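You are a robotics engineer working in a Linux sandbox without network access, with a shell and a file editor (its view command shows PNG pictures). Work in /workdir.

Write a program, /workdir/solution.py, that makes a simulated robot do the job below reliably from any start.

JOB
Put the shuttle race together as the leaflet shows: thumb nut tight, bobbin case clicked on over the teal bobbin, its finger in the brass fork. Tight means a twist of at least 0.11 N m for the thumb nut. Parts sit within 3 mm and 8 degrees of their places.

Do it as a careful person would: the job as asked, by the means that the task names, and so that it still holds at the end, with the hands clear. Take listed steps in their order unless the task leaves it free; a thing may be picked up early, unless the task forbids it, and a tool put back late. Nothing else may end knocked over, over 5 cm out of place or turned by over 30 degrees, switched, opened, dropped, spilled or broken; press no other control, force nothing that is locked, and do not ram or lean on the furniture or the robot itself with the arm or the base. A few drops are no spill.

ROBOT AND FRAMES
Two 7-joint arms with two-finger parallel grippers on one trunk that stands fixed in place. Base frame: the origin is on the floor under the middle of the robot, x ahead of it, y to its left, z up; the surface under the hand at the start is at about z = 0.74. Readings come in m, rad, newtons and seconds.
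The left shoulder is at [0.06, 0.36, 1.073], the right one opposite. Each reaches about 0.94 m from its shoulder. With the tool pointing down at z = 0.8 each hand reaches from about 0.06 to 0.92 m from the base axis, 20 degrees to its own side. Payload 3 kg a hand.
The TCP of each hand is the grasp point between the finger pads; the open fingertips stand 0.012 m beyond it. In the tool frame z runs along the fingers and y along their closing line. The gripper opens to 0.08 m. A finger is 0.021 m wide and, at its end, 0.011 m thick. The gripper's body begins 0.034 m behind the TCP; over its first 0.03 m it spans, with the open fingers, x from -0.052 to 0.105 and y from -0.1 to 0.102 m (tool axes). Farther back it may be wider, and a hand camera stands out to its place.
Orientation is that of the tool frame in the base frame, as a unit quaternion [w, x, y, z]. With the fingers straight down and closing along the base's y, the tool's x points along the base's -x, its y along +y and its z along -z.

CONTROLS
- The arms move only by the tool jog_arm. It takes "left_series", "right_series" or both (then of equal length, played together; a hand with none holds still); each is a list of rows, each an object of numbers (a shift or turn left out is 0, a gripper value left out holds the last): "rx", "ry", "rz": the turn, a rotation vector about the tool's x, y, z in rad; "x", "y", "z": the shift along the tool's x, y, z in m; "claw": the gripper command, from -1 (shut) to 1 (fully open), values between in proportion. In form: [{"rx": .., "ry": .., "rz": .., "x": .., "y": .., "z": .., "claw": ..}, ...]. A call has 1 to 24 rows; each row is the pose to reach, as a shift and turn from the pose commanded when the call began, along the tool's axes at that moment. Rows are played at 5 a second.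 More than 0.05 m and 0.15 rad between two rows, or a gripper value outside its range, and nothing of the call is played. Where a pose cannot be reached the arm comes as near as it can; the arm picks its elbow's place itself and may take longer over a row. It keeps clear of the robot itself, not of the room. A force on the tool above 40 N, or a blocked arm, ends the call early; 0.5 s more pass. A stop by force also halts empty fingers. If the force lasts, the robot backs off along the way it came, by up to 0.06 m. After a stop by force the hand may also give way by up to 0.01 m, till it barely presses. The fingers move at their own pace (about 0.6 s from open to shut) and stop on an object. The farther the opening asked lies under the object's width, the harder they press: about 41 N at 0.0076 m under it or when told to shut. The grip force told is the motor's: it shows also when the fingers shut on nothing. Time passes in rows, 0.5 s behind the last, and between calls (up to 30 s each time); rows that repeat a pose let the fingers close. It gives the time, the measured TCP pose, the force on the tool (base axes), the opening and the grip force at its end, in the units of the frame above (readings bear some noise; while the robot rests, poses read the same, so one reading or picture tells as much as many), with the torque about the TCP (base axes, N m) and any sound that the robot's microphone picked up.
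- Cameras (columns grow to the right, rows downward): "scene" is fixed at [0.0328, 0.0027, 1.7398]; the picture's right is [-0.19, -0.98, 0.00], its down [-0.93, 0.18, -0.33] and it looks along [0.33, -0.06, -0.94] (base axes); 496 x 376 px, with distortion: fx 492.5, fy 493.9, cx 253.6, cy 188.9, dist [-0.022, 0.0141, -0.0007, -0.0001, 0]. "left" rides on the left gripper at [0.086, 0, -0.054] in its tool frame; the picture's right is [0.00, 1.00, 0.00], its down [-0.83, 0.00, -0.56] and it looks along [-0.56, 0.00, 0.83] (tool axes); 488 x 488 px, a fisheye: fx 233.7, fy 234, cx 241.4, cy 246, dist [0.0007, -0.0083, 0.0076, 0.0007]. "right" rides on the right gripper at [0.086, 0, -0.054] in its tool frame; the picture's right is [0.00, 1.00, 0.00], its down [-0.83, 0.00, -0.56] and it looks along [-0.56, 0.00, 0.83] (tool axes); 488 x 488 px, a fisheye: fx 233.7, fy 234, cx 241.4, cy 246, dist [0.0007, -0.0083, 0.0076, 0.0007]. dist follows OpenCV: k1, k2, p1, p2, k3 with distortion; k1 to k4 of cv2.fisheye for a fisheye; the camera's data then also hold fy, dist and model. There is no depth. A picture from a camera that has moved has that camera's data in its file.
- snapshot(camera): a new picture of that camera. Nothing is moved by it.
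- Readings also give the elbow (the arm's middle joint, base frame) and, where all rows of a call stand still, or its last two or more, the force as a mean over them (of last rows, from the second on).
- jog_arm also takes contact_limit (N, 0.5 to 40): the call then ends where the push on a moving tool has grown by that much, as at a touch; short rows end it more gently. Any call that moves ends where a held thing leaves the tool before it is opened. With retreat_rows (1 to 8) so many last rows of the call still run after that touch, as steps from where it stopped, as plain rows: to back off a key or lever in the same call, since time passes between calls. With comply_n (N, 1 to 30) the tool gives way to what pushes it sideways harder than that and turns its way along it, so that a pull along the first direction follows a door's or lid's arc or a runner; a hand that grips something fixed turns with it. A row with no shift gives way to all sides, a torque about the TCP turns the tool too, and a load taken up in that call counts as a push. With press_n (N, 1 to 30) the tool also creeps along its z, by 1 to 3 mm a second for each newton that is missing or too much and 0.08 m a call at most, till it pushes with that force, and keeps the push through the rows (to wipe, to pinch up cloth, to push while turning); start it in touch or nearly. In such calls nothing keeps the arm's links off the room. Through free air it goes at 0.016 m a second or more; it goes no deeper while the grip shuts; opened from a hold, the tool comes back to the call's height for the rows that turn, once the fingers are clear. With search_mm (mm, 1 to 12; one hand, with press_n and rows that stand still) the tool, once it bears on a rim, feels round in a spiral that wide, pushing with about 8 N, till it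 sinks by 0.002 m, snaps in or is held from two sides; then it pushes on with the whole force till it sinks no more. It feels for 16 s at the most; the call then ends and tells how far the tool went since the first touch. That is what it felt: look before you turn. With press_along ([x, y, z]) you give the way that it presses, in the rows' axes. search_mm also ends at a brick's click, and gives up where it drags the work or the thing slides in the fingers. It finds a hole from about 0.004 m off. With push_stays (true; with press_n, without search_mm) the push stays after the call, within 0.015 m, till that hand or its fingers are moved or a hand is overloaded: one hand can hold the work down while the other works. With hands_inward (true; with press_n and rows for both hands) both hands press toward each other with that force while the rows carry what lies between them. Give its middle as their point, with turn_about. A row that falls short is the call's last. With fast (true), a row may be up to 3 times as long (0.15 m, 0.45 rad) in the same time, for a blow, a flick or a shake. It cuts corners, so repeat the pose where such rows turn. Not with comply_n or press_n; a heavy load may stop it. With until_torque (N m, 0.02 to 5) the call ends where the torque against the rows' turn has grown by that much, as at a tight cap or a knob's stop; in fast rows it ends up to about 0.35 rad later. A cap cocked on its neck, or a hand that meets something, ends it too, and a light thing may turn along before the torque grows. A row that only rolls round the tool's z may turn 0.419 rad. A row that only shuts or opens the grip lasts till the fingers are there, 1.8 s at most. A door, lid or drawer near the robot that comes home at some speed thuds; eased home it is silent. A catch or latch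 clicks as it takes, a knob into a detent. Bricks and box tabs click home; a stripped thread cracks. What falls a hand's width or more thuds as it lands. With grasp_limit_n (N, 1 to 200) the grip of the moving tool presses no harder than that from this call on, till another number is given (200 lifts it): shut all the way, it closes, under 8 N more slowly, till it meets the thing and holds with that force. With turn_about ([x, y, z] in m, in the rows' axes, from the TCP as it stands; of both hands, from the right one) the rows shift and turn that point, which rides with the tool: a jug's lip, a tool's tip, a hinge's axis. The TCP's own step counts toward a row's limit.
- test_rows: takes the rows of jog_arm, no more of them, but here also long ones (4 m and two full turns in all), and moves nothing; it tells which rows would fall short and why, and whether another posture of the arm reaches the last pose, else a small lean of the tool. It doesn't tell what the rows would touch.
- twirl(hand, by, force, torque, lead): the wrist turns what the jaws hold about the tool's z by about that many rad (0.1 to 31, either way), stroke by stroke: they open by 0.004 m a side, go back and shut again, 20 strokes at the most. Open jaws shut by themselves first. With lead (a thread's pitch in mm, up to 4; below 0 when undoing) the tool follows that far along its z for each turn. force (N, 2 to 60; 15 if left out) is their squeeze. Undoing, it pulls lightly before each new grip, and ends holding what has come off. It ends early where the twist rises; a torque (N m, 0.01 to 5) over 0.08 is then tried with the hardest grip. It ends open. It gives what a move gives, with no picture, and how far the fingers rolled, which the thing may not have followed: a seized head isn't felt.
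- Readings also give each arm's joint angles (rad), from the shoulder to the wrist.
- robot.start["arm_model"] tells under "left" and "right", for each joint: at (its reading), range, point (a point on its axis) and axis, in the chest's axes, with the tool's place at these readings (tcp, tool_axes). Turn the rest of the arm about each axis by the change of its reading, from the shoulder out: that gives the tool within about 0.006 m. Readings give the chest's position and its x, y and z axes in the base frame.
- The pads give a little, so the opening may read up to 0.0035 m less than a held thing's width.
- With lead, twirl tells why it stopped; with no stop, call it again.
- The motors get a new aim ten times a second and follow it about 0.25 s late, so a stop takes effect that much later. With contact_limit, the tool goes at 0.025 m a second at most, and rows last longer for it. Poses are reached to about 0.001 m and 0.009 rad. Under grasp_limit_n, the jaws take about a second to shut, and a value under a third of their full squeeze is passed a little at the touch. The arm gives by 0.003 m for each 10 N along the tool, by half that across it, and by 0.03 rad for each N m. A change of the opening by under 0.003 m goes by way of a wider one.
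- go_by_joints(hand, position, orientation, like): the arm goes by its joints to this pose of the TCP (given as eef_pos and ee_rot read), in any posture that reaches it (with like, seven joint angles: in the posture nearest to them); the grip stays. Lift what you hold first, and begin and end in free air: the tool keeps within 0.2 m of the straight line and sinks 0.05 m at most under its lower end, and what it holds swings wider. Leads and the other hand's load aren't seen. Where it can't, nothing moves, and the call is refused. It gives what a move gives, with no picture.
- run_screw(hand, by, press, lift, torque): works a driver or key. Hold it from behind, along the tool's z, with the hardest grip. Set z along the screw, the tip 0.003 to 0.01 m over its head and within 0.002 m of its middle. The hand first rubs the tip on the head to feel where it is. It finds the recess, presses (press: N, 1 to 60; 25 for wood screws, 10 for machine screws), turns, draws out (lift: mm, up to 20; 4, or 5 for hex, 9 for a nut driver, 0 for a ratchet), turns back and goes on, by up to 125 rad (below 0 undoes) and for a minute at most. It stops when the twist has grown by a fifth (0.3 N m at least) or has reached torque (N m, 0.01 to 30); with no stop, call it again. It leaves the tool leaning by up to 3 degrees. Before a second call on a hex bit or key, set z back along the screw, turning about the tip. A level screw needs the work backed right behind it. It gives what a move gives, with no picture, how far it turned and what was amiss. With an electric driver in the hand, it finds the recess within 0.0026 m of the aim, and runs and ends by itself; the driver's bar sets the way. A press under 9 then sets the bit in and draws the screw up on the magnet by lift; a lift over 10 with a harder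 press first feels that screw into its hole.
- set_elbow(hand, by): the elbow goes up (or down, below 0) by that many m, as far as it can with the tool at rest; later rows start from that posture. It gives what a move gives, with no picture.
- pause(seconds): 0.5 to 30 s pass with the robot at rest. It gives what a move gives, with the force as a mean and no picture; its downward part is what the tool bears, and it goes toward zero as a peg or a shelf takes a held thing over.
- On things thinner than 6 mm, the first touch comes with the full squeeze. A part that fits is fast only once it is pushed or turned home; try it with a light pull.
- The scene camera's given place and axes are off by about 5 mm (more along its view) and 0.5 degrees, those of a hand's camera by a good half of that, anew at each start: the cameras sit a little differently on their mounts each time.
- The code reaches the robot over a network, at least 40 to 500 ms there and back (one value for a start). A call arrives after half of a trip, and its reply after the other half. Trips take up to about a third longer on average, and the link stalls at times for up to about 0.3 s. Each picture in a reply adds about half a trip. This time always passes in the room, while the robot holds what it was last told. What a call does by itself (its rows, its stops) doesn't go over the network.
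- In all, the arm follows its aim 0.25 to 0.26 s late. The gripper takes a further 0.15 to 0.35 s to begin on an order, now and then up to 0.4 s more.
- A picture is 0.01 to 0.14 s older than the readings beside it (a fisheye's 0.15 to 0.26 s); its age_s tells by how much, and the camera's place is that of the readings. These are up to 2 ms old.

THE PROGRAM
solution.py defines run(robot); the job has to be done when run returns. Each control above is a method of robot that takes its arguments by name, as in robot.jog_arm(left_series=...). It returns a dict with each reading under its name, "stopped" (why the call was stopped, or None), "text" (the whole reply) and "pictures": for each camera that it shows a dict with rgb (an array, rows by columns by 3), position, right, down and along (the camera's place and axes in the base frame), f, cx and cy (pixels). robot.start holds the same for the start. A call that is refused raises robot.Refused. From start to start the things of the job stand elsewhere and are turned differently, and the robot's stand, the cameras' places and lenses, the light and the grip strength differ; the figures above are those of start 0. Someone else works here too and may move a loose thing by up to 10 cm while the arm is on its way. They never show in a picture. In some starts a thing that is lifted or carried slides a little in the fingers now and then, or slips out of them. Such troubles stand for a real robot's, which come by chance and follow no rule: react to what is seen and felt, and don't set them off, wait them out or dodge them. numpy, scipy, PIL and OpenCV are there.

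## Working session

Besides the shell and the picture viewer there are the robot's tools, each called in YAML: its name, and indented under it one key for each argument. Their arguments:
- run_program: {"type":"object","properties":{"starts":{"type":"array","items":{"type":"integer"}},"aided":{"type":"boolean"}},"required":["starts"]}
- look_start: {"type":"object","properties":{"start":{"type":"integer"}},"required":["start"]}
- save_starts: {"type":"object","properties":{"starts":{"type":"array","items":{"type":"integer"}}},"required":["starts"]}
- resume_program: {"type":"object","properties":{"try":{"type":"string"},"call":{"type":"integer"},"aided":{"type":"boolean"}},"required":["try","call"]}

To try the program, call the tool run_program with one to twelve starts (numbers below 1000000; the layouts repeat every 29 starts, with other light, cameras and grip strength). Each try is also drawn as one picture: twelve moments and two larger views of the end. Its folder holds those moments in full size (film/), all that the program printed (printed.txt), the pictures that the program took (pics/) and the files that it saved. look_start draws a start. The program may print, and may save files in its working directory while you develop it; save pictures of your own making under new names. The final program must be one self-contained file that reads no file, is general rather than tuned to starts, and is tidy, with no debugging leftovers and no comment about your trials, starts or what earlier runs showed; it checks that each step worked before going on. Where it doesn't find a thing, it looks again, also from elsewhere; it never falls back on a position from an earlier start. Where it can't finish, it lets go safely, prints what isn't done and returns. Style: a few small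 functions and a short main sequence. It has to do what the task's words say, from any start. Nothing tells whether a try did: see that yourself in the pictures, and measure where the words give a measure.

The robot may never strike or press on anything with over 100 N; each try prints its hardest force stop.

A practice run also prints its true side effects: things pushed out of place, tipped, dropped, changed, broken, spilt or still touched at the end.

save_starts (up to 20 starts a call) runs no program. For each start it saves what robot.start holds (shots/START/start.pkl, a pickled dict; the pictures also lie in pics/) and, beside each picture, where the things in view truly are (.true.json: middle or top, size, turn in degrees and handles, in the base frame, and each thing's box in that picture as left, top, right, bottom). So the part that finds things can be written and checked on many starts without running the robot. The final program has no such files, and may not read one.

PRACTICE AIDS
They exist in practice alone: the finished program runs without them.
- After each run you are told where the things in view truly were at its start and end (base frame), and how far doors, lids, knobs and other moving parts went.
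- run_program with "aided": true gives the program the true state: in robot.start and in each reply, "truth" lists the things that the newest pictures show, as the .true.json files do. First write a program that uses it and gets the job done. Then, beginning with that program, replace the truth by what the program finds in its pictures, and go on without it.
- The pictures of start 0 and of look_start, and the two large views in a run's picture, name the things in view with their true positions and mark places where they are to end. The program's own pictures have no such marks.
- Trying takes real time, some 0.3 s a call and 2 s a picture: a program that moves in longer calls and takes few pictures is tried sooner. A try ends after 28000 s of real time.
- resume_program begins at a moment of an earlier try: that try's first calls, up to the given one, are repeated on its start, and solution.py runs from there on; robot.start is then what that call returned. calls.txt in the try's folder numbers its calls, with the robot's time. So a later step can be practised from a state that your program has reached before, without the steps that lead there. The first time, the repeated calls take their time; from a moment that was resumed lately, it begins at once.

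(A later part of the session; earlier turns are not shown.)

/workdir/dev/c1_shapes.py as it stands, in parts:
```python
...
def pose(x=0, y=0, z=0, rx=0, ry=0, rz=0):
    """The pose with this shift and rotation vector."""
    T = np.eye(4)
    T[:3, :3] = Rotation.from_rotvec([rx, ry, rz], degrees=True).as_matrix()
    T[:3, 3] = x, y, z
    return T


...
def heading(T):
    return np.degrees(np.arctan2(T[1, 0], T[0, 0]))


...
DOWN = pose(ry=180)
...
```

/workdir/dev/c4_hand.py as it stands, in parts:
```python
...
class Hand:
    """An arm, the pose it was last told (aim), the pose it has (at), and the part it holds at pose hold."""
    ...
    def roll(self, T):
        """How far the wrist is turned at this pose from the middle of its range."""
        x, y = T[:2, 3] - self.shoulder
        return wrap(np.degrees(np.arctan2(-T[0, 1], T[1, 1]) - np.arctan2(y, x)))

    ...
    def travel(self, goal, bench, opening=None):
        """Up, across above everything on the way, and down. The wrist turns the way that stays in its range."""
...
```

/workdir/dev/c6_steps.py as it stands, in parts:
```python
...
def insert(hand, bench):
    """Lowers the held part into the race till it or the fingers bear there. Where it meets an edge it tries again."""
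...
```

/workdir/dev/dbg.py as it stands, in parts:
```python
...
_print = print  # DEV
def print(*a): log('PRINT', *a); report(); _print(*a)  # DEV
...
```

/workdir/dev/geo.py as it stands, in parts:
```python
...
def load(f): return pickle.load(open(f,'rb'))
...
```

```bash
cd /workdir && cat dev/c1_shapes.py dev/c2_vision.py
```

```text
"""Puts the shuttle race together: hook, bobbin, ring, thumb nut, bobbin case.

Lengths are in mm and angles in degrees. A pose is a 4 x 4 matrix.
"""
from contextlib import suppress
from functools import lru_cache
from itertools import product

import cv2
import numpy as np
from numpy.linalg import inv, norm
from scipy import ndimage
from scipy.optimize import linprog
from scipy.spatial.transform import Rotation

TABLE = 740.0


# ---------------------------------------------------------------- poses

def pose(x=0, y=0, z=0, rx=0, ry=0, rz=0):
    """The pose with this shift and rotation vector."""
    T = np.eye(4)
    T[:3, :3] = Rotation.from_rotvec([rx, ry, rz], degrees=True).as_matrix()
    T[:3, 3] = x, y, z
    return T


def numbers(T):
    """The shift and rotation vector of a pose."""
    return np.r_[T[:3, 3], Rotation.from_matrix(T[:3, :3]).as_rotvec(degrees=True)]


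def apply(T, points):
    return points @ T[:3, :3].T + T[:3, 3]


def heading(T):
    return np.degrees(np.arctan2(T[1, 0], T[0, 0]))


def lean(T):
    return np.degrees(np.arccos(np.clip(T[2, 2], -1, 1)))


def apart(A, B):
    return norm((A - B)[:2, 3])


def wrap(angle):
    return (angle + 180) % 360 - 180


DOWN = pose(ry=180)


# ---------------------------------------------------------------- shapes

def box(x0, x1, y0, y1, z0, z1):
    return ('box', x0, x1, y0, y1, z0, z1)


def tube(outer, z0, z1, inner=0, arc=(0, 360), x=0, y=0):
    return ('tube', x, y, inner, outer, *np.radians(arc), z0, z1)


# Each part stands on z = 0 and is turned as in the finished race: stud towards +x, fork towards +y.
SHAPES = {
    'race': (box(-57.9, 57.9, -35.9, 35.9, 3.1, 14.9), tube(27, 14.9, 22.2), tube(27, 22.2, 27.3, 21.5),
             tube(21.5, 22.2, 27.3, 14.7, (186, 354)), box(-43, -25, -6.6, 6.6, 14.9, 27.3),
             box(25, 43, -6.6, 6.6, 14.9, 27.3), tube(2.4, 27.3, 35, x=-37), tube(2.4, 27.3, 42, x=37)),
    'hook': (tube(13.8, 0, 1.7), tube(21, 0, 5.1, 13.05, (3, 177)), tube(14.85, 5.1, 14.7, 13.05, (18, 162)),
             tube(2.7, 1.7, 16.5)),
    'bobbin': (tube(10.25, 0, 0.6, 3), tube(9.6, 0.6, 10.8, 3), tube(10.25, 10.8, 11.4, 3)),
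    'ring': (tube(26.9, 0, 4.5, 16.5), tube(6.85, 0, 4.5, 3, x=37), tube(6.85, 0, 4.5, 3, x=-37),
             box(24, 33, -4.8, 4.8, 0, 4.5), box(-33, -24, -4.8, 4.8, 0, 4.5),
             box(2.9, 6.9, 18.2, 23.9, 4.5, 12.4), box(-6.9, -2.9, 18.2, 23.9, 4.5, 12.4)),
    'nut': (tube(8.5, 0, 1.7, 2.75), tube(6.7, 1.7, 6, 2.75), tube(9.7, 6, 15.6, 2.75)),
    'case': (tube(12.3, 0, 14, 10.8), tube(12.3, 14, 16.7), box(-1.6, 1.6, 11, 23.9, 13.4, 16.4),
             box(-9.4, 9.4, -2.7, 2.7, 16.7, 18.5)),
    'tray': (box(-95, 95, -115, 115, 0, 6), box(-95, -89, -115, 115, 6, 11), box(89, 95, -115, 115, 6, 11),
             box(-89, 89, -115, -109, 6, 11), box(-89, 89, 109, 115, 6, 11), tube(22, 6, 15, x=44, y=48)),
}
# Where each part sits in the race, in the leaflet's order.
SEATS = {'hook': pose(z=22), 'bobbin': pose(z=23.7), 'ring': pose(z=28), 'nut': pose(x=37, z=32.5),
         'case': pose(z=23.7)}
ROUND = ('bobbin', 'nut')


def seated(name):
    """A part's shape at its seat in the race."""
    x, _, z = SEATS[name][:3, 3]
    return tuple((kind, a + x, b + x * (kind == 'box'), *size, z0 + z, z1 + z)
                 for kind, a, b, *size, z0, z1 in SHAPES[name])


def inside(shape, points):
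    x, y, z = np.moveaxis(points, -1, 0)
    hit = np.zeros(x.shape, bool)
    for kind, *size, z0, z1 in shape:
        if kind == 'box':
            here = (x > size[0]) & (x < size[1]) & (y > size[2]) & (y < size[3])
        else:
            cx, cy, inner, outer, a0, a1 = size
            r = np.hypot(x - cx, y - cy)
            here = (r >= inner) & (r < outer)
            if a1 - a0 < 6:
                here &= (np.arctan2(y - cy, x - cx) - a0) % (2 * np.pi) < a1 - a0
        hit |= here & (z >= z0) & (z < z1)
    return hit


@lru_cache(None)
def lattice(shape, step=1.5):
    """Points that fill a shape."""
    low, high = creases(shape)[:, :3].min(0) + 0.2, creases(shape)[:, :3].max(0)
    points = np.mgrid[tuple(slice(a, b, step) for a, b in zip(low, high))].reshape(3, -1).T
    return points[inside(shape, points)]


def lying(name, tip, spin=0, centred=True):
    """The pose of a part that is turned about its axis, tipped over by so much, and rests on z = 0."""
    T = pose(rx=tip) @ pose(rz=spin)
    points = apply(T, creases(SHAPES[name])[:, :3])
    return pose(*-points.mean(0)[:2] * centred, -points[:, 2].min()) @ T


def dotted(lines):
    """Points about 1 mm apart on polylines, as rows of position and tangent."""
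    rows = [np.zeros((0, 6))]
    for line in lines:
        for a, b in zip(np.array(line, float), np.array(line[1:], float)):
            n = max(1, round(norm(b - a)))
            along = (np.arange(n)[:, None] + 0.5) / n
            rows.append(np.c_[a + (b - a) * along, np.tile((b - a) / norm(b - a), (n, 1))])
    return np.vstack(rows)


def filled_around(shape, edge):
    """How many of twelve points round each edge point lie in the shape."""
    u = np.cross(edge[:, 3:], [0, 0, 1])
    u[norm(u, axis=1) < 0.5] = 1, 0, 0
    v = np.cross(edge[:, 3:], u)
    return sum(inside(shape, edge[:, :3] + 0.25 * (np.cos(a) * u + np.sin(a) * v))
               for a in np.radians(np.arange(15, 360, 30)))


@lru_cache(None)
def creases(shape):
    lines = []
    for kind, *size, z0, z1 in shape:
        if kind == 'box':
            corners = [(size[i], size[j]) for i, j in ((0, 2), (1, 2), (1, 3), (0, 3))]
            outlines = [corners + corners[:1]]
        else:
            cx, cy, inner, outer, a0, a1 = size
            outlines = [[(cx + r * np.cos(a), cy + r * np.sin(a)) for a in np.linspace(a0, a1, int(r * (a1 - a0)) + 6)]
                        for r in (inner, outer) if r]
            corners = [arc[end] for end in (0, -1) for arc in outlines] if a1 - a0 < 6 else []
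            outlines += [corners[:2], corners[2:]]
        lines += [[(*p, z) for p in outline] for outline in outlines for z in (z0, z1)]
        lines += [[(*p, z0), (*p, z1)] for p in corners]
    edge = dotted(lines)
    return edge[np.isin(filled_around(shape, edge), (2, 3, 4, 8, 9, 10))]


def contours(shape, eye):
    """The lines along which the round sides turn away from the eye."""
    lines = []
    for _, cx, cy, _, outer, a0, a1, z0, z1 in (solid for solid in shape if solid[0] == 'tube'):
        far = np.hypot(eye[0] - cx, eye[1] - cy)
        for side in (-1, 1) if far > outer + 15 else ():
            a = np.arctan2(eye[1] - cy, eye[0] - cx) + side * np.arccos(outer / far)
            if (a - a0) % (2 * np.pi) < a1 - a0:
                lines.append([(cx + outer * np.cos(a), cy + outer * np.sin(a), z) for z in (z0, z1)])
    edge = dotted(lines)
    return edge[filled_around(shape, edge) < 8]


def visible_edges(shape, T, eye, others=()):
    """The edges of a shape at pose T that are hidden neither by itself nor by the other (shape, pose) pairs."""
    eye = apply(inv(T), eye)
    edge = np.vstack([creases(shape), contours(shape, eye)])
    sight = eye - edge[:, :3]
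    sight /= norm(sight, axis=1)[:, None]
    rays = edge[:, None, :3] + sight[:, None] * np.r_[0.3:6:0.5, 6:45:1.2][:, None] + [0, 0, 0.01]
    hidden = inside(shape, rays).any(1)
    for other, where in others:
        hidden |= inside(other, apply(inv(where) @ T, rays[:, 1:])).any(1)
    return edge[~hidden]


# ---------------------------------------------------------------- pictures

FINGERS_ROW = 292    # the hand's own fingers fill its picture from this row on
# How much greener and redder than the table each thing is, and the tolerance.
TINTS = {'table': (0, 0, 1), 'tray': (-0.5, 2.5, 2.1), 'nut': (6.6, 8.4, 4), 'ring': (-2.8, -3.7, 2),
         **dict.fromkeys(('race', 'hook', 'bobbin', 'case'), (-1.9, -0.15, 0.9))}


def sample(image, pixels):
    return cv2.remap(image, pixels.astype(np.float32), None, cv2.INTER_CUBIC)


class View:
    """A hand camera's picture. Its hand's mount corrects the camera's given place."""

    def __init__(self, picture, hand):
        self.picture, self.hand = picture, hand
        self.given = np.eye(4)
        self.given[:3] = np.c_[picture['right'], picture['down'], picture['along'], apply(hand.at, CAMERA)]
        bright, red, blue = cv2.split(cv2.cvtColor(picture['rgb'].astype(np.float32), cv2.COLOR_RGB2YCrCb))
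        self.light = cv2.merge([cv2.GaussianBlur(channel, (0, 0), blur) * gain / np.median(bright)
                                for channel, blur, gain in ((bright, 0.5, 1), (red, 0.8, 4), (blue, 0.8, 4))])
        red, green, blue = cv2.split(np.log(cv2.GaussianBlur(picture['rgb'].astype(np.float32), (0, 0), 1) + 3))
        self.tint = cv2.merge([(green - (red + blue) / 2) / 0.05, (red - blue) / 0.16])
        self.fresh = np.ones(bright.shape, np.float32)

    @property
    def eye(self):
        return (self.given @ self.hand.mount)[:3, 3]

    def pixels(self, points, change=np.eye(4)):
        x, y, z = np.moveaxis(apply(inv(self.given @ self.hand.mount @ change), points), -1, 0)
        r, lens = np.hypot(x, y) + 1e-9, self.picture
        angle = np.arctan2(r, z)
        scale = angle * np.polyval([*lens['dist'][3::-1], 1], angle ** 2) / r
        return np.stack([lens['f'] * x * scale + lens['cx'], lens['fy'] * y * scale + lens['cy']], -1)

    def shows(self, pixels, lowest=400):
        middle = (np.array(self.light.shape[1::-1]) - 1) / 2
        return (norm(pixels - middle, axis=-1) < middle.min() - 8) & (pixels[..., 1] < lowest)

    def sharpness(self, points):
        """How well the picture shows these points of a level surface."""
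        sight = points - self.eye
        return 9e4 * (sight[..., 2] / (sight ** 2).sum(-1)) ** 2 * self.shows(self.pixels(points), FINGERS_ROW)

    def ignore(self, shape, T, others):
        """Leaves the edges of a known thing out of all later searches in this picture."""
        for pixel in self.pixels(apply(T, visible_edges(shape, T, self.eye, others)[:, :3])):
            cv2.circle(self.fresh, np.round(pixel).astype(int).tolist(), 1, 0, -1)

    def coloured(self, name):
        """Where the picture has the colour of this thing."""
        *tint, tolerance = TINTS[name]
        return (norm(self.tint - self.hand.table_tint - tint, axis=-1) < tolerance).astype(np.float32)

    def nearest_edge(self, pixels, normals, reach):
        """How far along each normal the nearest edge of the picture lies, and how distinct it is (0 to 1)."""
        t = np.arange(-reach - 1, reach + 1.01, 0.25)
        line = pixels[:, None] + t[:, None] * normals[:, None]
        half = 0.5 * normals[:, None, ::-1] * [1, -1]
        profile = (sample(self.light, line + half) + sample(self.light, line - half)) / 2
        slope, t = norm(profile[:, 4:] - profile[:, :-4], axis=-1), t[3:-3]
        before, here, after = slope[:, :-2], slope[:, 1:-1], slope[:, 2:]
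        peaks = (here > before) & (here >= after)
        best = np.arange(len(pixels)), (peaks * here / (here + 0.15) * np.exp(-(t / reach) ** 2)).argmax(1)
        between = (before - after)[best] / np.minimum((before - 2 * here + after)[best], -1e-6)
        return t[best[1]] + np.clip(between, -1, 1) / 8, peaks[best] / (1 + (0.05 / (here[best] + 1e-6)) ** 2)


def edge_equations(view, edge, T, reach, with_mount):
    """Per edge point: its change with the six numbers of the pose (and the mount), its error and its weight."""
    points = apply(T, edge[:, :3])
    pixels = view.pixels(points)
    tangent = view.pixels(apply(T, edge[:, :3] + edge[:, 3:])) - pixels
    length = norm(tangent, axis=1) + 1e-9
    normals = tangent[:, ::-1] * [1, -1] / length[:, None]
    error, weight = view.nearest_edge(pixels, normals, reach)
    nudges = [pose(*nudge) for nudge in np.eye(6) * 0.01]
    moved = [view.pixels(apply(T @ nudge, edge[:, :3])) for nudge in nudges]
    moved += [view.pixels(points, nudge) if with_mount else pixels for nudge in nudges]
    share = view.shows(pixels) * sample(view.fresh, pixels[None])[0].clip(0, 1) * length / length.max()
    return ((np.array(moved) - pixels) * normals).sum(-1).T / 0.01, error, weight * share, share


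def fit(views, shape, T, give, others=(), reaches=(7, 6, 5, 4, 3, 2, 1.5, 1.5), with_mount=False):
    """Draws a shape's edges onto those of the pictures, from pose T on, which may give by so much in each of its
    six numbers. Returns the pose and the share of the edges that the pictures bear out."""
    stiffness = 1 / np.r_[give, 3, 3, 3, 0.5, 0.5, 0.5] ** 2
    first, hand = T, views[0].hand
    for step, reach in enumerate(reaches):
        if step % 4 == 0:
            edges = [visible_edges(shape, T, view.eye, others) for view in views]
        rows = [edge_equations(view, edge, T, reach, with_mount) for view, edge in zip(views, edges) if len(edge)]
        if not rows:
            return T, 0
        change, error, weight, share = (np.concatenate(column) for column in zip(*rows))
        support = (weight * np.exp(-(error / 0.7) ** 2)).sum() / max(share.sum(), 20)
        weight = weight / (1 + (error / (0.3 * reach)) ** 2)
        so_far = np.r_[numbers(inv(first) @ T), numbers(hand.mount) * with_mount]
        delta = np.linalg.solve(change.T @ (change * weight[:, None]) + np.diag(stiffness),
                                change.T @ (weight * error) - stiffness * so_far)
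        T = T @ pose(*delta[:6])
        hand.mount = hand.mount @ pose(*delta[6:])
    return T, support


def best_fit(views, shape, starts, give, others=()):
    return max((fit(views, shape, T, give, others) for T in starts), key=lambda result: result[1])
```

```bash
cd /workdir && cat dev/c3_search.py dev/dbg.py dev/build.py dev/ed.py dev/v2.py
```

```text
# ---------------------------------------------------------------- finding things

def level_grid(middle, half, cell):
    x, y = np.meshgrid(*(m + np.arange(-h, h + 0.1, cell) for m, h in zip(middle, half)), indexing='ij')
    return np.stack([x, y, 0 * x + TABLE], -1)


def disc(radius):
    return cv2.getStructuringElement(cv2.MORPH_ELLIPSE, (2 * radius + 1,) * 2)


def template(shape, rest, cell):
    """The level edges of a shape lying in this way, seen from above: places, directions and heights."""
    edge = visible_edges(shape, rest, np.array([0, 0, 400]))
    points, tangents = apply(rest, edge[:, :3]), edge[:, 3:] @ rest[:3, :3].T
    level = np.flatnonzero(abs(tangents[:, 2]) < 0.6)
    level = level[::max(round(cell), len(level) // 90)]
    return points[level] @ [1, 1j, 0], np.angle(tangents[level] @ [1, 1j, 0]), 2 * np.round(points[level, 2] / 2)


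def edge_maps(view, points, mask):
    """How distinct the picture's edges within a mask are on a grid of points, for each of eight directions."""
    pixels = view.pixels(points)
    dx, dy = np.gradient(cv2.GaussianBlur(sample(view.light, pixels), (0, 0), 0.7), axis=(0, 1))
    edges = ((dy - 1j * dx) ** 2).sum(-1)
    edges *= sample(mask, pixels) * view.shows(pixels, FINGERS_ROW) / (abs(edges) + 0.03 ** 2)
    return [(edges * np.exp(-1j * np.pi * k / 4)).real.astype(np.float32) for k in range(8)]


def sightings(view, bench, name, rests=(np.eye(4),), near=None):
    """The places at which a picture may show a thing, as (score, pose), the best first."""
    shape, far = bench.shapes[name], view.eye[2] - TABLE
    size = norm(creases(shape)[:, :2], axis=1).max() + 5
    cell = far / 125 * max(1, size / 30) ** 0.5
    middle, half = (view.eye + 0.35 * far * view.given[:3, 2], 0.75 * far) if near is None else (near[:3, 3], 35)
    grid, rim = level_grid(middle[:2], [half + size] * 2, cell), int(size / cell) + 1
    grid[..., 2] = bench.floor + bench.ground[bench.cells(grid)] * (name in SEATS)
    mask = cv2.dilate(cv2.morphologyEx(view.coloured(name), cv2.MORPH_OPEN, np.ones((2, 2))), disc(3)) * view.fresh
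    maps = lru_cache(None)(lambda z: edge_maps(view, grid + [0, 0, z], mask))
    spots, found = grid[rim:-rim, rim:-rim], []
    for rest in rests:
        places, directions, heights = template(shape, rest, cell)
        count = 1 if name in ROUND and lean(rest) == 0 else int(4 * abs(places).max() / cell)
        scores = np.zeros((count, *spots.shape[:2]), np.float32)
        for score, turn in zip(scores, np.arange(count) * 2 * np.pi / count):
            cells = np.round(places * np.exp(1j * turn) / cell) + rim * (1 + 1j)
            for at, k, z in zip(cells, np.round((directions + turn) * 8 / np.pi).astype(int) % 8, heights):
                score += maps(z)[k][int(at.real):, int(at.imag):][:len(score), :len(score)]
        best = scores.max(0) * bench.open[bench.cells(spots)] / len(places)
        for i, j in np.argwhere((best > 0.2) & (best == cv2.dilate(best, disc(int(8 / cell))))):
            found.append((best[i, j], pose(*spots[i, j], rz=360 * scores[:, i, j].argmax() / count) @ rest))
    return sorted(found, key=lambda sighting: -sighting[0])


def spots_seen(views, bench, name, taken=()):
    """The sightings of a thing in pictures from afar, one for each place, the best first."""
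    found = [(score * min(1, view.sharpness(T[:3, 3]) / 0.3), T)
             for view in views for score, T in sightings(view, bench, name)]
    spots = []
    for score, T in sorted(found, key=lambda sighting: -sighting[0]):
        if all(apart(T, other) > 18 for other in [*taken, *(spot for _, spot in spots)]):
            spots.append((score, T))
    return spots[:8]


class Bench:
    """What stands on the table, and maps of its height in cells of 1 mm."""

    CORNER, SIZE = np.array([200, -700]), (804, 1304)

    def __init__(self):
        self.shapes, self.poses, self.floor, self.bumps = dict(SHAPES), {}, TABLE, np.zeros((0, 3))
        self.tall, self.open = np.zeros(self.SIZE, np.float32), np.ones(self.SIZE, np.float32)
        self.redraw()

    def cells(self, points):
        index = np.clip(np.round(points[..., :2] - self.CORNER), 0, np.array(self.SIZE) - 1).astype(int)
        return index[..., 0], index[..., 1]

    def read(self, heights, points):
        return self.floor + heights[self.cells(points)]

    def heights(self, names):
        heights = np.zeros(self.SIZE, np.float32)
        for name in set(names) & set(self.poses):
            points = apply(self.poses[name], lattice(self.shapes[name]))
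            np.maximum.at(heights, self.cells(points), points[:, 2] + 0.5 - self.floor)
        return cv2.morphologyEx(heights, cv2.MORPH_CLOSE, np.ones((3, 3)))

    def redraw(self):
        """solid: tray and race. ground: the same without rims and pins. near, wide: everything, with margins."""
        self.solid, things = self.heights(('tray', 'race')), self.heights(self.poses)
        self.ground = cv2.morphologyEx(self.solid, cv2.MORPH_OPEN, np.ones((17, 17)))
        np.maximum.at(things, self.cells(self.bumps), self.bumps[:, 2] - self.floor)
        self.near = np.maximum(self.tall, sum(cv2.dilate(things, disc(margin)) for margin in (1, 2, 4)) / 3)
        self.wide = np.maximum(self.tall, cv2.dilate(things, np.ones((45, 45))))

    def bump(self, points):
        """Notes that something unknown stopped these points of the hand."""
        self.bumps = np.vstack([self.bumps, points[points[:, 2] < points[:, 2].min() + 5]])
        self.redraw()

    def overlap(self, points, wide=False):
        return np.maximum(self.read(self.wide if wide else self.near, points) - points[:, 2], 0).sum()

    def map_tall_things(self, views):
        """Any large patch that hides the table is taken to rise steeply from its front edge on.
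        tall: that height. open: where a part may lie. room: how far the table is bare all round."""
        grid = level_grid((600, -50), (400, 650), 4)
        weights = [view.sharpness(grid) for view in views]
        votes = sum(weight * sample(view.coloured('table'), view.pixels(grid)) for view, weight in zip(views, weights))
        bare = ndimage.binary_opening(votes > sum(weights) / 2, disc(3))
        bare |= self.read(cv2.dilate(self.heights(['tray']), np.ones((31, 31))), grid) > self.floor
        labels, _ = ndimage.label(bare)
        bare = labels == np.bincount(labels[bare]).argmax()
        hidden = ndimage.binary_opening(~bare & (bare.cumsum(0) + ~bare.any(0) > 0), np.ones((11, 11)))
        labels, _ = ndimage.label(hidden)
        hidden &= np.bincount(labels.ravel())[labels] > 1200
        rows = np.arange(len(grid))[:, None]
        tall = np.minimum(1.7 * 4 * (rows - np.maximum.accumulate(rows * ~hidden)), 270)
        on_table = np.roll(bare.cumsum(0) > 0, -11, 0) & (tall < 60)
        self.tall, self.open, self.room = (np.kron(cells, np.ones((4, 4))).astype(np.float32) for cells in (
            cv2.dilate(tall, np.ones((7, 11))), on_table, 4 * ndimage.distance_transform_edt(bare)))
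        self.redraw()

    def take_stock(self, views, race):
        """Where the loose parts seem to lie, no two in one place."""
        on_race = [race @ pose(x, y) for x in range(-50, 51, 20) for y in range(-30, 31, 20)]
        self.spots = {name: spots_seen(views, self, name, on_race)[:4] for name in SEATS}
        choices = [spots + [(0, None)] for spots in self.spots.values()]

        def merit(choice):
            places = [T for _, T in choice if T is not None]
            return sum(score for score, _ in choice) - sum(apart(A, B) < 18 for A, B in product(places, places) if A is not B)

        for name, (_, T) in zip(SEATS, max(product(*choices), key=merit)):
            if T is not None:
                self.poses[name] = T
        self.redraw()

    def resting(self, name, T):
        """The pose in which a part would come to rest on the tray or the race if let down from this one."""
        points = apply(T, creases(SHAPES[name])[:, :3])
        middle = apply(T, lattice(SHAPES[name]).mean(0))
        rise = np.c_[np.ones(len(points)), points[:, :2] - middle[:2]]
        z, a, b = linprog([1, 0, 0], -rise, points[:, 2] - self.read(self.solid, points),
                          bounds=[(None, None), (-0.4, 0.4), (-0.4, 0.4)]).x
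        return pose(*middle + [0, 0, z], np.degrees(b), -np.degrees(a)) @ pose(*-middle) @ T


def learn_table_tint(views):
    grid = level_grid((520, 0), (70, 450), 6)
    views[0].hand.table_tint = np.median(np.vstack(
        [sample(view.tint, view.pixels(grid))[view.sharpness(grid) > 0.03] for view in views]), 0)
import pickle, os, time  # DEV
np.set_printoptions(precision=2, suppress=True, linewidth=200, legacy='1.25')  # DEV
KEPT = []; CLOCK = [0, None]; TRUTH = {}; CALLS = [0]; LINES = []  # DEV
NAME = dict(race='shuttle race', hook='shuttle hook', ring='race ring', case='bobbin case', nut='thumb nut', bobbin='teal bobbin', tray='shuttle parts tray')  # DEV
def log(*a): LINES.append(' '.join(map(str, [f'[{len(KEPT)} c{CALLS[0]} {CLOCK[0]:.0f}s]', *[round(float(v), 2) if isinstance(v, (float, np.floating)) else v for v in a]])))  # DEV
def report(): open('log.txt', 'w').write('\n'.join(LINES) + '\n')  # DEV
_print = print  # DEV
def print(*a): log('PRINT', *a); report(); _print(*a)  # DEV
def keep(view, **more):  # DEV
    h = view.hand; b = BENCH[0] if BENCH else None  # DEV
    pickle.dump(dict(view.picture, side=h.side, mount=h.mount, at=h.at, width=h.width, part=h.part, hold=h.hold, tint=getattr(h, 'table_tint', None), truth=dict(TRUTH), call=CALLS[0], poses=dict(b.poses), shapes=dict(b.shapes), floor=b.floor, **more), open(f'v{len(KEPT) + 1:03d}.pkl', 'wb')); KEPT.append(1); report()  # DEV
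BENCH = []; _init = Bench.__init__  # DEV
def _spy_init(self): _init(self); BENCH[:] = [self]  # DEV
Bench.__init__ = _spy_init  # DEV
def true_pose(k):  # DEV
    t = TRUTH[NAME[k]]; c = np.array(t['centre']) * 1000  # DEV
    return pose(c[0], c[1], t['foot_top_z'][0] * 1000, rz=t['yaw'] + (90 if k == 'tray' else 0)) @ pose(y=-dict(hook=3.75, case=5.8).get(k, 0))  # DEV
def err(k, T):  # DEV
    if T is None or NAME[k] not in TRUTH: return np.zeros(0) if T is None else np.r_[T[:3, 3], heading(T), lean(T)].round(1)  # DEV
    R = true_pose(k); return np.r_[(T - R)[:3, 3], wrap(heading(T) - heading(R)) * (k not in ROUND), lean(T), TRUTH[NAME[k]]['tilt']].round(1)  # DEV
def tell(k): return ('true', numbers(inv(true_pose('race')) @ true_pose(k))[[0, 1, 2, 5]].round(1), TRUTH[NAME[k]]['tilt']) if NAME[k] in TRUTH else ''  # DEV
class Spy:  # DEV
    def __init__(s, robot): s.r = robot; s.start = robot.start; s.Refused = robot.Refused; TRUTH.update({t['name']: t for t in robot.start.get('truth') or []})  # DEV
    def __getattr__(s, n):  # DEV
        def f(**k):  # DEV
            r = getattr(s.r, n)(**k); CALLS[0] += 1; TRUTH.update({t['name']: t for t in r.get('truth') or []}); return r  # DEV
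        return f  # DEV
import sys,glob
parts=sorted(glob.glob('dev/c[0-9]_*.py')); mode=sys.argv[1]
if mode.startswith('exp'): parts=[p for p in parts if int(p[5]) in (1,2,4)]+['dev/dbg.py',f'dev/{mode}.py']
elif mode=='dev': parts+=['dev/dbg.py']+[f'dev/{m}.py' for m in sys.argv[2:]]
s=''.join(open(p).read() for p in parts)
if mode=='final': s=''.join(l for l in s.splitlines(True) if not l.rstrip().endswith('# DEV'))
compile(s,'solution.py','exec'); open('solution.py','w').write(s); print(len(s.splitlines()),'lines')
def sub(f,*pairs):
    f='dev/'+f if '/' not in f else f
    import glob; f=glob.glob(f+'*')[0]
    s=open(f).read()
    for a,b in pairs:
        assert s.count(a)==1,(f,a,s.count(a))
        s=s.replace(a,b)
    open(f,'w').write(s)
from t import *
def kept(run,i,h=None):
    p=load(f'runs/{glob.glob(f"runs/{run}*")[0][5:]}/v{i:03d}.pkl'); own=h is None; h=h or H()
    if own: h.mount=p['mount']
    h.at=p['at']; h.width=p['width']; h.table_tint=p['tint']; h.part=p['part']; h.hold=p['hold']; h.side=p['side']; h.bodies=lambda: Hand.bodies(h)
    v=View(p,h); v.bodies=h.bodies(); v.at=p['at']; return v
def kept_bench(v):
    b=Bench(); p=v.picture; b.poses=dict(p['poses']); b.shapes=dict(p['shapes']); b.floor=p['floor']; b.redraw(); return b
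if __name__=='__main__':
    ims=[]; half=float(sys.argv[2])
    for i in sys.argv[3:]:
        v=kept(sys.argv[1],int(i)); ims.append(label(show(v,[],apply(v.hand.at,np.array([0,0,10.])),half,330),i))
    put('view/a.png',grid(ims,4))
def keptp(path,h):
    p=load(path); h.at=p['at']; h.width=p['width']; h.table_tint=p['tint']; h.side=p['side']; return View(p,h)
```

```bash
cd /workdir && for s in 87 95 100 110 94; do echo "== $s"; grep -n "jog\|PRINT" runs/030_start$s/log.txt | head -14 | cut -c1-220; done; ls runs/030_start87 | head -20; tail -5 runs/030_start87/calls.txt
```

```text
== 87
76:[39 c229 444s] PRINT Trying again: row 1 steps farther than a row can; nothing moved.
82:[43 c248 475s]   jog None [ 10.25   3.66   0.06   0.05  -0.12 -19.  ] {}
83:[43 c248 475s] PRINT Gave up: the hand did not get where it was sent. Not fitted: nut, case.
84:[43 c251 478s]   jog None [  2.82   0.57 120.89   0.     0.     0.  ] {}
== 95
60:[33 c161 316s] PRINT Trying again: the bobbin does not go in.
119:[54 c324 630s] PRINT Trying again: row 1 steps farther than a row can; nothing moved.
125:[58 c339 657s]   jog None [  56.93   15.46    0.37   -0.07    0.27 -123.66] {}
126:[58 c339 657s] PRINT Gave up: the hand did not get where it was sent. Not fitted: nut, case.
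127:[58 c342 661s]   jog None [ -0.63   1.17 119.4    0.39   0.14   0.  ] {}
== 100
120:[53 c311 590s] PRINT Trying again: the case does not sit right.
134:[64 c353 676s]   jog None [297.47 534.15 215.55  -0.11   0.    40.5 ] {}
135:[64 c353 676s] PRINT Gave up: the hand did not get where it was sent. Not fitted: case.
136:[64 c355 678s]   jog None [-0.07  0.07 24.    0.   -0.    0.  ] {}
137:[64 c357 680s]   jog None [ -0.1   -0.22 120.    -0.    -0.     0.  ] {}
== 110
42:[25 c117 213s] PRINT Trying again: the hook does not go in.
152:[63 c374 622s] PRINT Trying again: row 1 steps farther than a row can; nothing moved.
158:[66 c387 640s]   jog None [-39.69  64.81 -87.1    0.32   0.26  17.3 ] {}
159:[66 c387 640s] PRINT Gave up: the hand did not get where it was sent. Not fitted: nut, case.
160:[66 c390 643s]   jog None [ -0.51   4.44 120.07  -0.12  -0.11   0.  ] {}
== 94
39:[30 c118 257s]   jog None [-19.5    4.33  -0.7   -0.11   0.23   1.34] {}
40:[30 c118 257s] PRINT Gave up: the hand did not get where it was sent. Not fitted: bobbin, ring, nut, case.
41:[30 c121 261s]   jog None [-3.32  1.36 69.89  0.    0.   -0.  ] {}
calls.txt
film
film.png
log.txt
pics
printed.txt
solution.py
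v001.pkl
v002.pkl
v003.pkl
v004.pkl
v005.pkl
v006.pkl
v007.pkl
v008.pkl
v009.pkl
v010.pkl
v011.pkl
v012.pkl
v013.pkl
247 474.0 s pause
248 475.1 s pause
249 476.4 s jog_arm
250 477.3 s jog_arm
251 478.4 s pause
```

```bash
cd /workdir && cat dev/t17.py; python3 dev/t17.py 2>&1 | cut -c1-200
```

```text
from t import *
for s in range(29):
    tr={}
    for k in range(8): tr.update(load(f'data/{s}/survey{k}.pkl')['truth'])
    P={k:np.array(tr[NAME[k]]['centre'][:2])*1000 for k in NAME if k!='tray'}
    out=f'{s:2d} race {P["race"]} '
    for side,y in ('R',-360),('L',360):
        d={k:norm(p-[60,y]) for k,p in P.items()}; parts=[v for k,v in d.items() if k!='race']
        out+=f'| {side} race {d["race"]:.0f} parts {min(parts):.0f}..{max(parts):.0f} '
    print(out)
import pickle
S=pickle.load(open(glob.glob('shots/*/start.pkl')[0],'rb')); print(S['arm_model']['right']); print(S['right_joint angles'])
 0 race [485.  91.] | R race 620 parts 265..441 | L race 503 parts 474..676 
 1 race [605. -77.] | R race 614 parts 452..609 | L race 699 parts 518..924 
 2 race [481.  12.] | R race 562 parts 456..680 | L race 546 parts 468..839 
 3 race [457. -14.] | R race 527 parts 447..632 | L race 545 parts 634..937 
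 4 race [468. 323.] | R race 796 parts 373..698 | L race 410 parts 425..649 
 5 race [421. 140.] | R race 617 parts 436..708 | L race 423 parts 492..841 
 6 race [406.   1.] | R race 500 parts 413..618 | L race 499 parts 614..893 
 7 race [478. 239.] | R race 730 parts 433..748 | L race 435 parts 476..755 
 8 race [479.  80.] | R race 608 parts 246..585 | L race 504 parts 385..839 
 9 race [426. 225.] | R race 690 parts 349..754 | L race 390 parts 374..583 
10 race [572.  87.] | R race 680 parts 503..654 | L race 580 parts 598..945 
11 race [515. 192.] | R race 715 parts 338..679 | L race 485 parts 417..787 
12 race [632. 180.] | R race 787 parts 496..790 | L race 600 parts 544..909 
13 race [574. 116.] | R race 701 parts 292..556 | L race 569 parts 522..850 
14 race [375. 329.] | R race 758 parts 386..648 | L race 317 parts 277..706 
15 race [531. 155.] | R race 698 parts 452..770 | L race 514 parts 612..808 
16 race [444. 183.] | R race 665 parts 328..788 | L race 423 parts 523..819 
17 race [465. 223.] | R race 710 parts 499..629 | L race 428 parts 442..767 
18 race [412.  64.] | R race 551 parts 366..597 | L race 460 parts 579..886 
19 race [406. 115.] | R race 588 parts 250..534 | L race 424 parts 397..786 
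20 race [477. 112.] | R race 630 parts 369..534 | L race 485 parts 467..702 
21 race [572. 211.] | R race 767 parts 452..701 | L race 533 parts 678..825 
22 race [482. 139.] | R race 654 parts 335..525 | L race 476 parts 463..670 
23 race [486. 189.] | R race 695 parts 348..530 | L race 459 parts 428..731 
24 race [610. -27.] | R race 643 parts 379..690 | L race 673 parts 514..930 
25 race [479. 125.] | R race 641 parts 357..698 | L race 480 parts 564..782 
26 race [557.  85.] | R race 667 parts 533..691 | L race 568 parts 536..956 
27 race [347. 207.] | R race 635 parts 271..491 | L race 325 parts 442..757 
28 race [471. 304.] | R race 781 parts 370..665 | L race 415 parts 361..586 
{'at': [0.08622, -0.10018, 0.07662, 2.36579, 0.00995, 0.87581, 0.15551], 'range': [[-2.86234, 2.86234], [-1.72788, 1.72788], [-2.86234, 2.86234], [0.10472, 3.03687], [-2.86234, 2.86234], [-0.57596, 3.
[0.086, -0.099, 0.077, 2.365, 0.01, 0.876, 0.155]
```

```bash
cd /workdir && python3 -c "
import pickle,glob,numpy as np
S=pickle.load(open(glob.glob('shots/*/start.pkl')[0],'rb'))
for s in 'right','left':
  m=S['arm_model'][s]
  for k,v in m.items(): print(s,k,np.round(np.array(v),3).tolist())
"; cp solution.py /tmp/sol_dev_prev.py; cat > solution.py <<'E'
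import numpy as np
def run(robot):
    r=robot.start
    print(r['text'][:1200])
    r=robot.pause(seconds=0.5); print(r['text'][:900])
    for name,row in (('up',dict(z=-0.03)),('x',dict(x=0.03)),('-x',dict(x=-0.03)),('y',dict(y=0.03)),('-y',dict(y=-0.03)),('rz',dict(rz=0.14)),('-rz',dict(rz=-0.14))):
        print(name, robot.test_rows(right_series=[row])['text'][:400])
    r=robot.jog_arm(right_series=[dict(z=-0.03)]); print(r['text'][:900])
E
```

```text
right at [0.086, -0.1, 0.077, 2.366, 0.01, 0.876, 0.156]
right range [[-2.862, 2.862], [-1.728, 1.728], [-2.862, 2.862], [0.105, 3.037], [-2.862, 2.862], [-0.576, 3.124], [-3.648, 2.077]]
right point [[0.06, -0.36, 0.0], [0.06, -0.36, 0.0], [0.028, -0.363, 0.314], [0.11, -0.349, 0.323], [0.453, -0.295, 0.14], [0.453, -0.295, 0.14], [0.54, -0.281, 0.033]]
right axis [[0.0, 0.0, 1.0], [-0.086, 0.996, 0.0], [-0.1, -0.009, 0.995], [-0.162, 0.987, -0.008], [0.759, 0.119, -0.64], [-0.155, 0.988, 0.0], [0.0, 0.0, -1.0]]Traceback (most recent call last):
    return bound(*args, **kwds)
numpy._core._exceptions._UFuncOutputCastingError: Cannot cast ufunc 'multiply' output from dtype('float64') to dtype('bool') with casting rule 'same_kind'

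During handling of the above exception, another exception occurred:

Traceback (most recent call last):
  File "<string>", line 6, in <module>
    for k,v in m.items(): print(s,k,np.round(np.array(v),3).tolist())
                                    ~~~~~~~~^^^^^^^^^^^^^^^
numpy._core._exceptions._UFuncOutputCastingError: Cannot cast ufunc 'multiply' output from dtype('float64') to dtype('bool') with casting rule 'same_kind'
```

resume_program:
  try: "030_start87"
  call: 248

```text
start 87: the program ran to its end; ended at 477 s after 9 calls; force stops 0; side effects: none; picture: runs/031_start87/film.png
truly, at the start (base frame, m): shuttle race middle [0.485, 0.091, 0.761], turned 89.0 degrees; shuttle hook middle [0.309, -0.269, 0.749], turned -90.0 degrees; teal bobbin middle [0.332, -0.028, 0.746], turned 93.0 degrees; race ring middle [0.453, -0.161, 0.757], turned 71.0 degrees; thumb nut middle [0.317, -0.113, 0.748], turned -129.0 degrees; bobbin case middle [0.373, -0.096, 0.749], turned -127.0 degrees; yellow t-shirt middle [0.656, 0.3, 0.777]; leaflet middle [0.683, -0.118, 0.873], turned -90.0 degrees; shuttle parts tray middle [0.424, -0.268, 0.747], turned -88.0 degrees; green long-sleeved top middle [0.653, -0.503, 0.769]
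truly, at the end (base frame, m): shuttle race middle [0.484, 0.092, 0.761], turned 89.0 degrees; shuttle hook middle [0.481, 0.091, 0.771], turned 88.0 degrees; teal bobbin middle [0.485, 0.091, 0.77], turned 87.0 degrees; race ring middle [0.484, 0.091, 0.774], turned 89.0 degrees; thumb nut middle [0.485, 0.129, 0.781], turned -146.0 degrees; bobbin case middle [0.373, -0.096, 0.749], turned -127.0 degrees; yellow t-shirt middle [0.656, 0.3, 0.777]; leaflet middle [0.683, -0.118, 0.873], turned -90.0 degrees
7]
chest position: [-0.0002, 0.0, 1.073]
chest axes: [[1.0, 0.0, 0.0], [0.0, 1.0, 0.0], [0.0, 0.0, 1.0]]
time_s: 474.5
left_eef_pos: [0.37, 0.5423, 1.1008]
left_ee_rot: [-0.005, -0.001, 1.0, -0.002]
left_wrist_force: [0.5, 0.4, 1.2]
left_mean force: [-0.18, -0.1, -0.05]
left_torque: [0.02, -0.01, -0.01]
left_gripper_width: 0.08
left_gripper_force: 0.1
left_joint angles: [-0.099, -0.653, -0.375, 2.564, -0.241, 1.216, -0.314]
left_elbow: [-0.0742, 0.3758, 1.3701]
right_eef_pos: [0.5451, 0.2782, 0.9421]
right_ee_rot: [-0.002, -0.656, 0.755, 0.0]
right_wrist_force: [0.2, -0.3, -0.2]
right_mean force: [-0.02, -0.14, 0.08]
right_torque: [0.02, -0.03, 0.02]
right_gripper_width: 0.0799
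right_gripper_force: 0.1
right_joint angles: [1.087, 1.269, -0.668, 0.45, 0.632, 1.517, -0.618]
right_elbow: [0.2539, -0.0995, 1.1047]
chest position: [-0.0002, 0.0, 1.073]
chest axes: [[1.0, 0.0, 0.0], [0.0, 1.0, 0.0], [0.0, 0.0, 1.0]]
up right hand would fall short: row 1 (row 1: the arm is stretched; short by 0.011 m and 0.0 rad; no clear posture reaches the last pose from here; it does with the tool turned by [0.524, -0.07, 0.0] rad about the base axes)
x every row is in reach
-x right hand would fall short: row 1 (row 1: the arm is stretched; short by 0.03 m and 0.0 rad; no clear posture reaches the last pose from here; it does with the tool turned by [0.524, -0.07, 0.0] rad about the base axes)
y every row is in reach
-y right hand would fall short: row 1 (row 1: the arm is stretched; short by 0.028 m and 0.0 rad; no clear posture reaches the last pose from here; it does with the tool turned by [0.524, -0.07, 0.0] rad about the base axes)
rz every row is in reach
-rz every row is in reach
time_s: 477.2
left_eef_pos: [0.37, 0.5424, 1.1008]
left_ee_rot: [-0.005, -0.001, 1.0, -0.002]
left_wrist_force: [-0.4, 0.6, 0.9]
left_torque: [0.0, 0.01, 0.01]
left_gripper_width: 0.08
left_gripper_force: 0.1
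left_joint angles: [-0.099, -0.653, -0.375, 2.564, -0.239, 1.216, -0.314]
left_elbow: [-0.0742, 0.3758, 1.3701]
right_eef_pos: [0.5437, 0.2765, 0.9713]
right_ee_rot: [0.0, -0.655, 0.755, -0.001]
right_wrist_force: [0.8, 0.2, 0.4]
right_torque: [-0.02, -0.01, 0.03]
right_gripper_width: 0.0799
right_gripper_force: 0.1
right_joint angles: [1.054, 1.204, -0.513, 0.456, 0.475, 1.534, -0.593]
right_elbow: [0.2528, -0.1033, 1.1224]
right joints allow a turn about the tool's z of: [0.0, 0.0]
chest position: [-0.0002, 0.0001, 1.073]
chest axes: [[1.0, 0.0, 0.0], [0.0, 1.0, 0.0], [0.0, 0.0, 1.0]]
```

```bash
cd /workdir && cat > solution.py <<'E'
import numpy as np
def short(r): return ' | '.join(l for l in r['text'].splitlines() if not l.startswith(('left_','chest')))[:900]
def run(robot):
    r=robot.start
    print(short(r))
    for name,row in (('up',dict(z=-0.03)),('x',dict(x=0.03)),('-x',dict(x=-0.03)),('y',dict(y=0.03)),('-y',dict(y=-0.03)),('rz',dict(rz=0.14)),('-rz',dict(rz=-0.14))):
        print(name, robot.test_rows(right_series=[row])['text'][:200])
    r=robot.jog_arm(right_series=[dict(z=-0.024)]); print(short(r))
    print(robot.start['arm_model'].keys() if 'arm_model' in robot.start else '')
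E
sed -n 128,137p runs/030_start100/log.txt | cut -c1-200; sed -n 345,357p runs/030_start100/calls.txt
```

```text
[58 c330 626s] inspect case [(0.19, 81), (0.18, 100), (0.18, 81), (0.17, 100), (0.16, 93)] [  96.7 -185.4  -14.1  146.8   81.5    4. ]
[60 c338 647s]    follow race 0.5 [-0.55  0.27  0.11] [ 0.5  1.2 -0.1 -0.2  0.   0. ]
[60 c338 647s] inspect case [(0.14, 0), (0.12, 171), (0.12, 0), (0.1, 0), (0.1, 166)] [  98.3 -150.3  -25.1   -5.3    0.     4. ]
[60 c338 647s] inspect case [(0.24, 95), (0.18, 104), (0.17, 86), (0.17, 173), (0.15, 90)] [ 96.5 -81.2 -17.2 148.7  95.1   4. ]
[61 c342 658s]    follow tray 0.69 [ 0.11 -0.01 -0.13] [-0.1  0.2 -0.1 -0.1  0.   0. ]
[62 c345 662s]    follow tray 0.61 [-0.35  0.47  0.17] [-0.4  0.7 -0.1  0.1  0.   0. ]
[64 c353 676s]   jog None [297.47 534.15 215.55  -0.11   0.    40.5 ] {}
[64 c353 676s] PRINT Gave up: the hand did not get where it was sent. Not fitted: case.
[64 c355 678s]   jog None [-0.07  0.07 24.    0.   -0.    0.  ] {}
[64 c357 680s]   jog None [ -0.1   -0.22 120.    -0.    -0.     0.  ] {}
345 661.8 s snapshot
346 666.8 s jog_arm
347 668.0 s pause
348 668.2 s snapshot
349 672.3 s jog_arm
350 673.5 s pause
351 673.6 s snapshot
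352 675.0 s jog_arm
353 676.1 s pause
354 677.0 s jog_arm
355 678.2 s pause
356 679.0 s jog_arm
357 680.2 s pause
```

resume_program:
  try: "030_start100"
  call: 352

```text
start 100: the program ran to its end; ended at 677 s after 8 calls; force stops 0; side effects: none; picture: runs/032_start100/film.png
truly, at the start (base frame, m): shuttle race middle [0.574, 0.116, 0.761], turned -81.0 degrees; shuttle hook middle [0.352, -0.352, 0.749], turned 121.0 degrees; teal bobbin middle [0.549, -0.307, 0.752], turned -119.0 degrees; race ring middle [0.348, -0.075, 0.746], turned -8.0 degrees; thumb nut middle [0.611, -0.288, 0.748], turned 179.0 degrees; bobbin case middle [0.464, -0.26, 0.755], turned -131.0 degrees; shuttle parts tray middle [0.475, -0.21, 0.747], turned -90.0 degrees; green long-sleeved top middle [0.703, -0.453, 0.769]; leaflet middle [0.745, -0.079, 0.873], turned -90.0 degrees
truly, at the end (base frame, m): shuttle race middle [0.575, 0.116, 0.761], turned -81.0 degrees; shuttle hook middle [0.578, 0.117, 0.771], turned -76.0 degrees; teal bobbin middle [0.575, 0.116, 0.77], turned -120.0 degrees; race ring middle [0.575, 0.116, 0.774], turned -81.0 degrees; thumb nut middle [0.581, 0.08, 0.781], turned 161.0 degrees; bobbin case middle [0.464, -0.26, 0.755], turned -131.0 degrees; leaflet middle [0.85, -0.098, 0.873], turned -81.0 degrees; green long-sleeved top middle [0.703, -0.453, 0.769]; shuttle parts tray middle [0.475, -0.21, 0.747], turned -90.0 degrees
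time_s: 675.0 | right_eef_pos: [0.7112, -0.2097, 1.0255] | right_ee_rot: [0.003, -0.175, 0.985, 0.0] | right_wrist_force: [-0.6, 1.4, 0.8] | right_torque: [-0.06, -0.01, -0.05] | right_gripper_width: 0.08 | right_gripper_force: 0.2 | right_joint angles: [0.827, 0.51, -0.73, 1.625, 0.367, 1.143, -0.344] | right_elbow: [0.2408, -0.2452, 1.3196] | right joints allow a turn about the tool's z of: [2.618, -3.491]
up every row is in reach
x every row is in reach
-x every row is in reach
y every row is in reach
-y every row is in reach
rz every row is in reach
-rz every row is in reach
time_s: 677.1 | right_eef_pos: [0.7112, -0.2105, 1.0498] | right_ee_rot: [0.005, -0.174, 0.985, -0.001] | right_wrist_force: [-1.1, 0.0, -0.2] | right_torque: [0.01, 0.01, 0.01] | right_gripper_width: 0.08 | right_gripper_force: 0.0 | right_joint angles: [0.853, 0.494, -0.768, 1.597, 0.361, 1.19, -0.337] | right_elbow: [0.2346, -0.2473, 1.3263] | right joints allow a turn about the tool's z of: [2.618, -3.491]
dict_keys(['left', 'right'])
```

```bash
cd /workdir && python3 - <<'E'
import sys; sys.path.insert(0,'dev')
from v2 import *
for i in range(53,65):
    p=load(f'runs/030_start100/v{i:03d}.pkl'); print(i,p['side'],p['call'],p['at'][:3,3].round(0),round(heading(p['at'])),p['aim'][:3,3].round(0), round(norm(p['at'][:2,3]-[60,-360])))
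E
cat runs/030_start100/printed.txt | tail -5
```

```text
53 right 311 [574. 117. 819.] -122 [574. 118. 819.] 702
54 right 315 [572. 181. 812.] -87 [571. 181. 811.] 745
55 right 319 [576. 126. 806.] -97 [576. 126. 806.] 709
56 right 322 [573. 116. 946.] -97 [574. 116. 946.] 700
57 right 326 [619. -18. 835.] -33 [619. -18. 836.] 655
58 right 330 [683. -53. 896.] -173 [683. -52. 896.] 695
59 right 334 [628.  35. 861.] -30 [629.  35. 861.] 692
60 right 338 [696.   2. 896.] -180 [696.   2. 896.] 732
61 right 342 [ 606. -331.  812.] 157 [ 606. -330.  811.] 547
62 right 345 [ 520. -269.  811.] 165 [ 520. -269.  811.] 469
63 right 348 [345. 207. 810.] -144 [345. 206. 811.] 634
64 right 351 [337. 327. 810.] 132 [337. 326. 811.] 741
Trying again: the case does not sit right.
Gave up: the hand did not get where it was sent. Not fitted: case.
```

View /workdir/runs/032_start100/film.png

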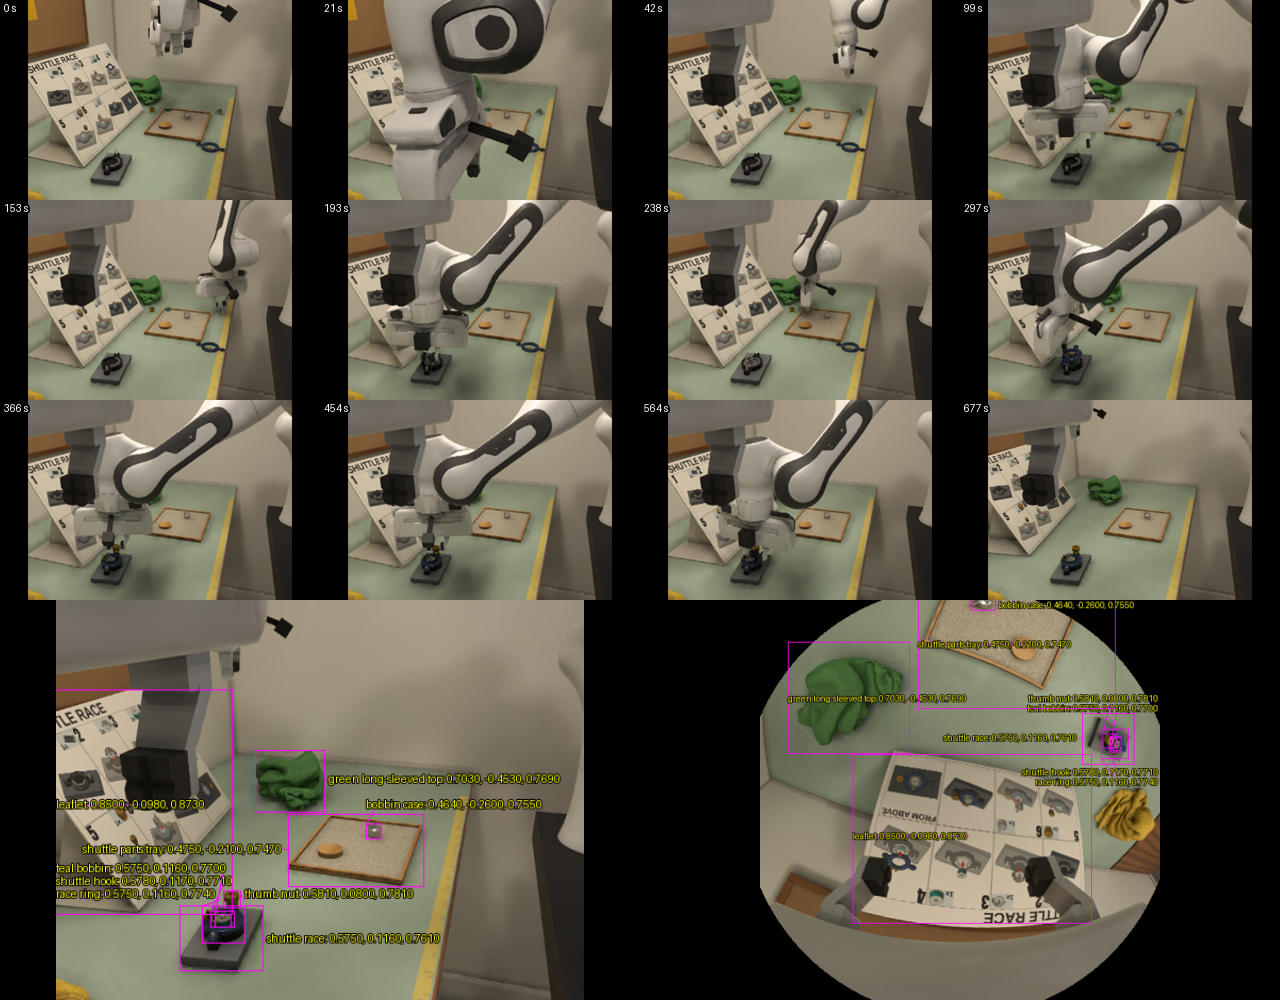

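```bash
cd /workdir && cat > dev/exp20.py <<'E'

class B:
    wide=None
    def read(s,h,p): return np.full(len(p),800.)
def short(r): return ' | '.join(l for l in r['text'].splitlines() if not l.startswith(('left_','chest','right_wrist','right_torque','right_gri','right_mean','time')))[:600]
def run(robot):
    h=Hand(robot,'right'); l=Hand(robot,'left'); b=B()
    l.travel(pose(370,540,1100)@DOWN,b)
    def go(x,y,z,hd):
        try: h.travel(pose(x,y,z,rz=hd+180)@DOWN,b)
        except Trouble as t: _print('T',t)
        _print((x,y,z,hd),'roll',round(h.roll(h.at)),short(CLOCK[1]))
    go(520,-269,860,165); go(345,207,860,-144); go(337,326,840,132)
    for name,row in (('up',dict(z=-0.03)),('x',dict(x=0.03)),('-x',dict(x=-0.03)),('y',dict(y=0.03)),('-y',dict(y=-0.03)),('rz',dict(rz=0.14)),('-rz',dict(rz=-0.14))):
        _print(name, robot.test_rows(right_series=[row])['text'][:200])
    go(337,326,1000,132)
    go(520,-340,1026,180)
E
cat > /tmp/b.py <<'E'
import sys
s=''.join(open(p).read() for p in ['dev/c1_shapes.py','dev/c2_vision.py','dev/c3_search.py','dev/c4_hand.py','dev/dbg.py',f'dev/{sys.argv[1]}.py'])
open('solution.py','w').write(s)
E
python3 /tmp/b.py exp20
```

```text
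(no output)
```

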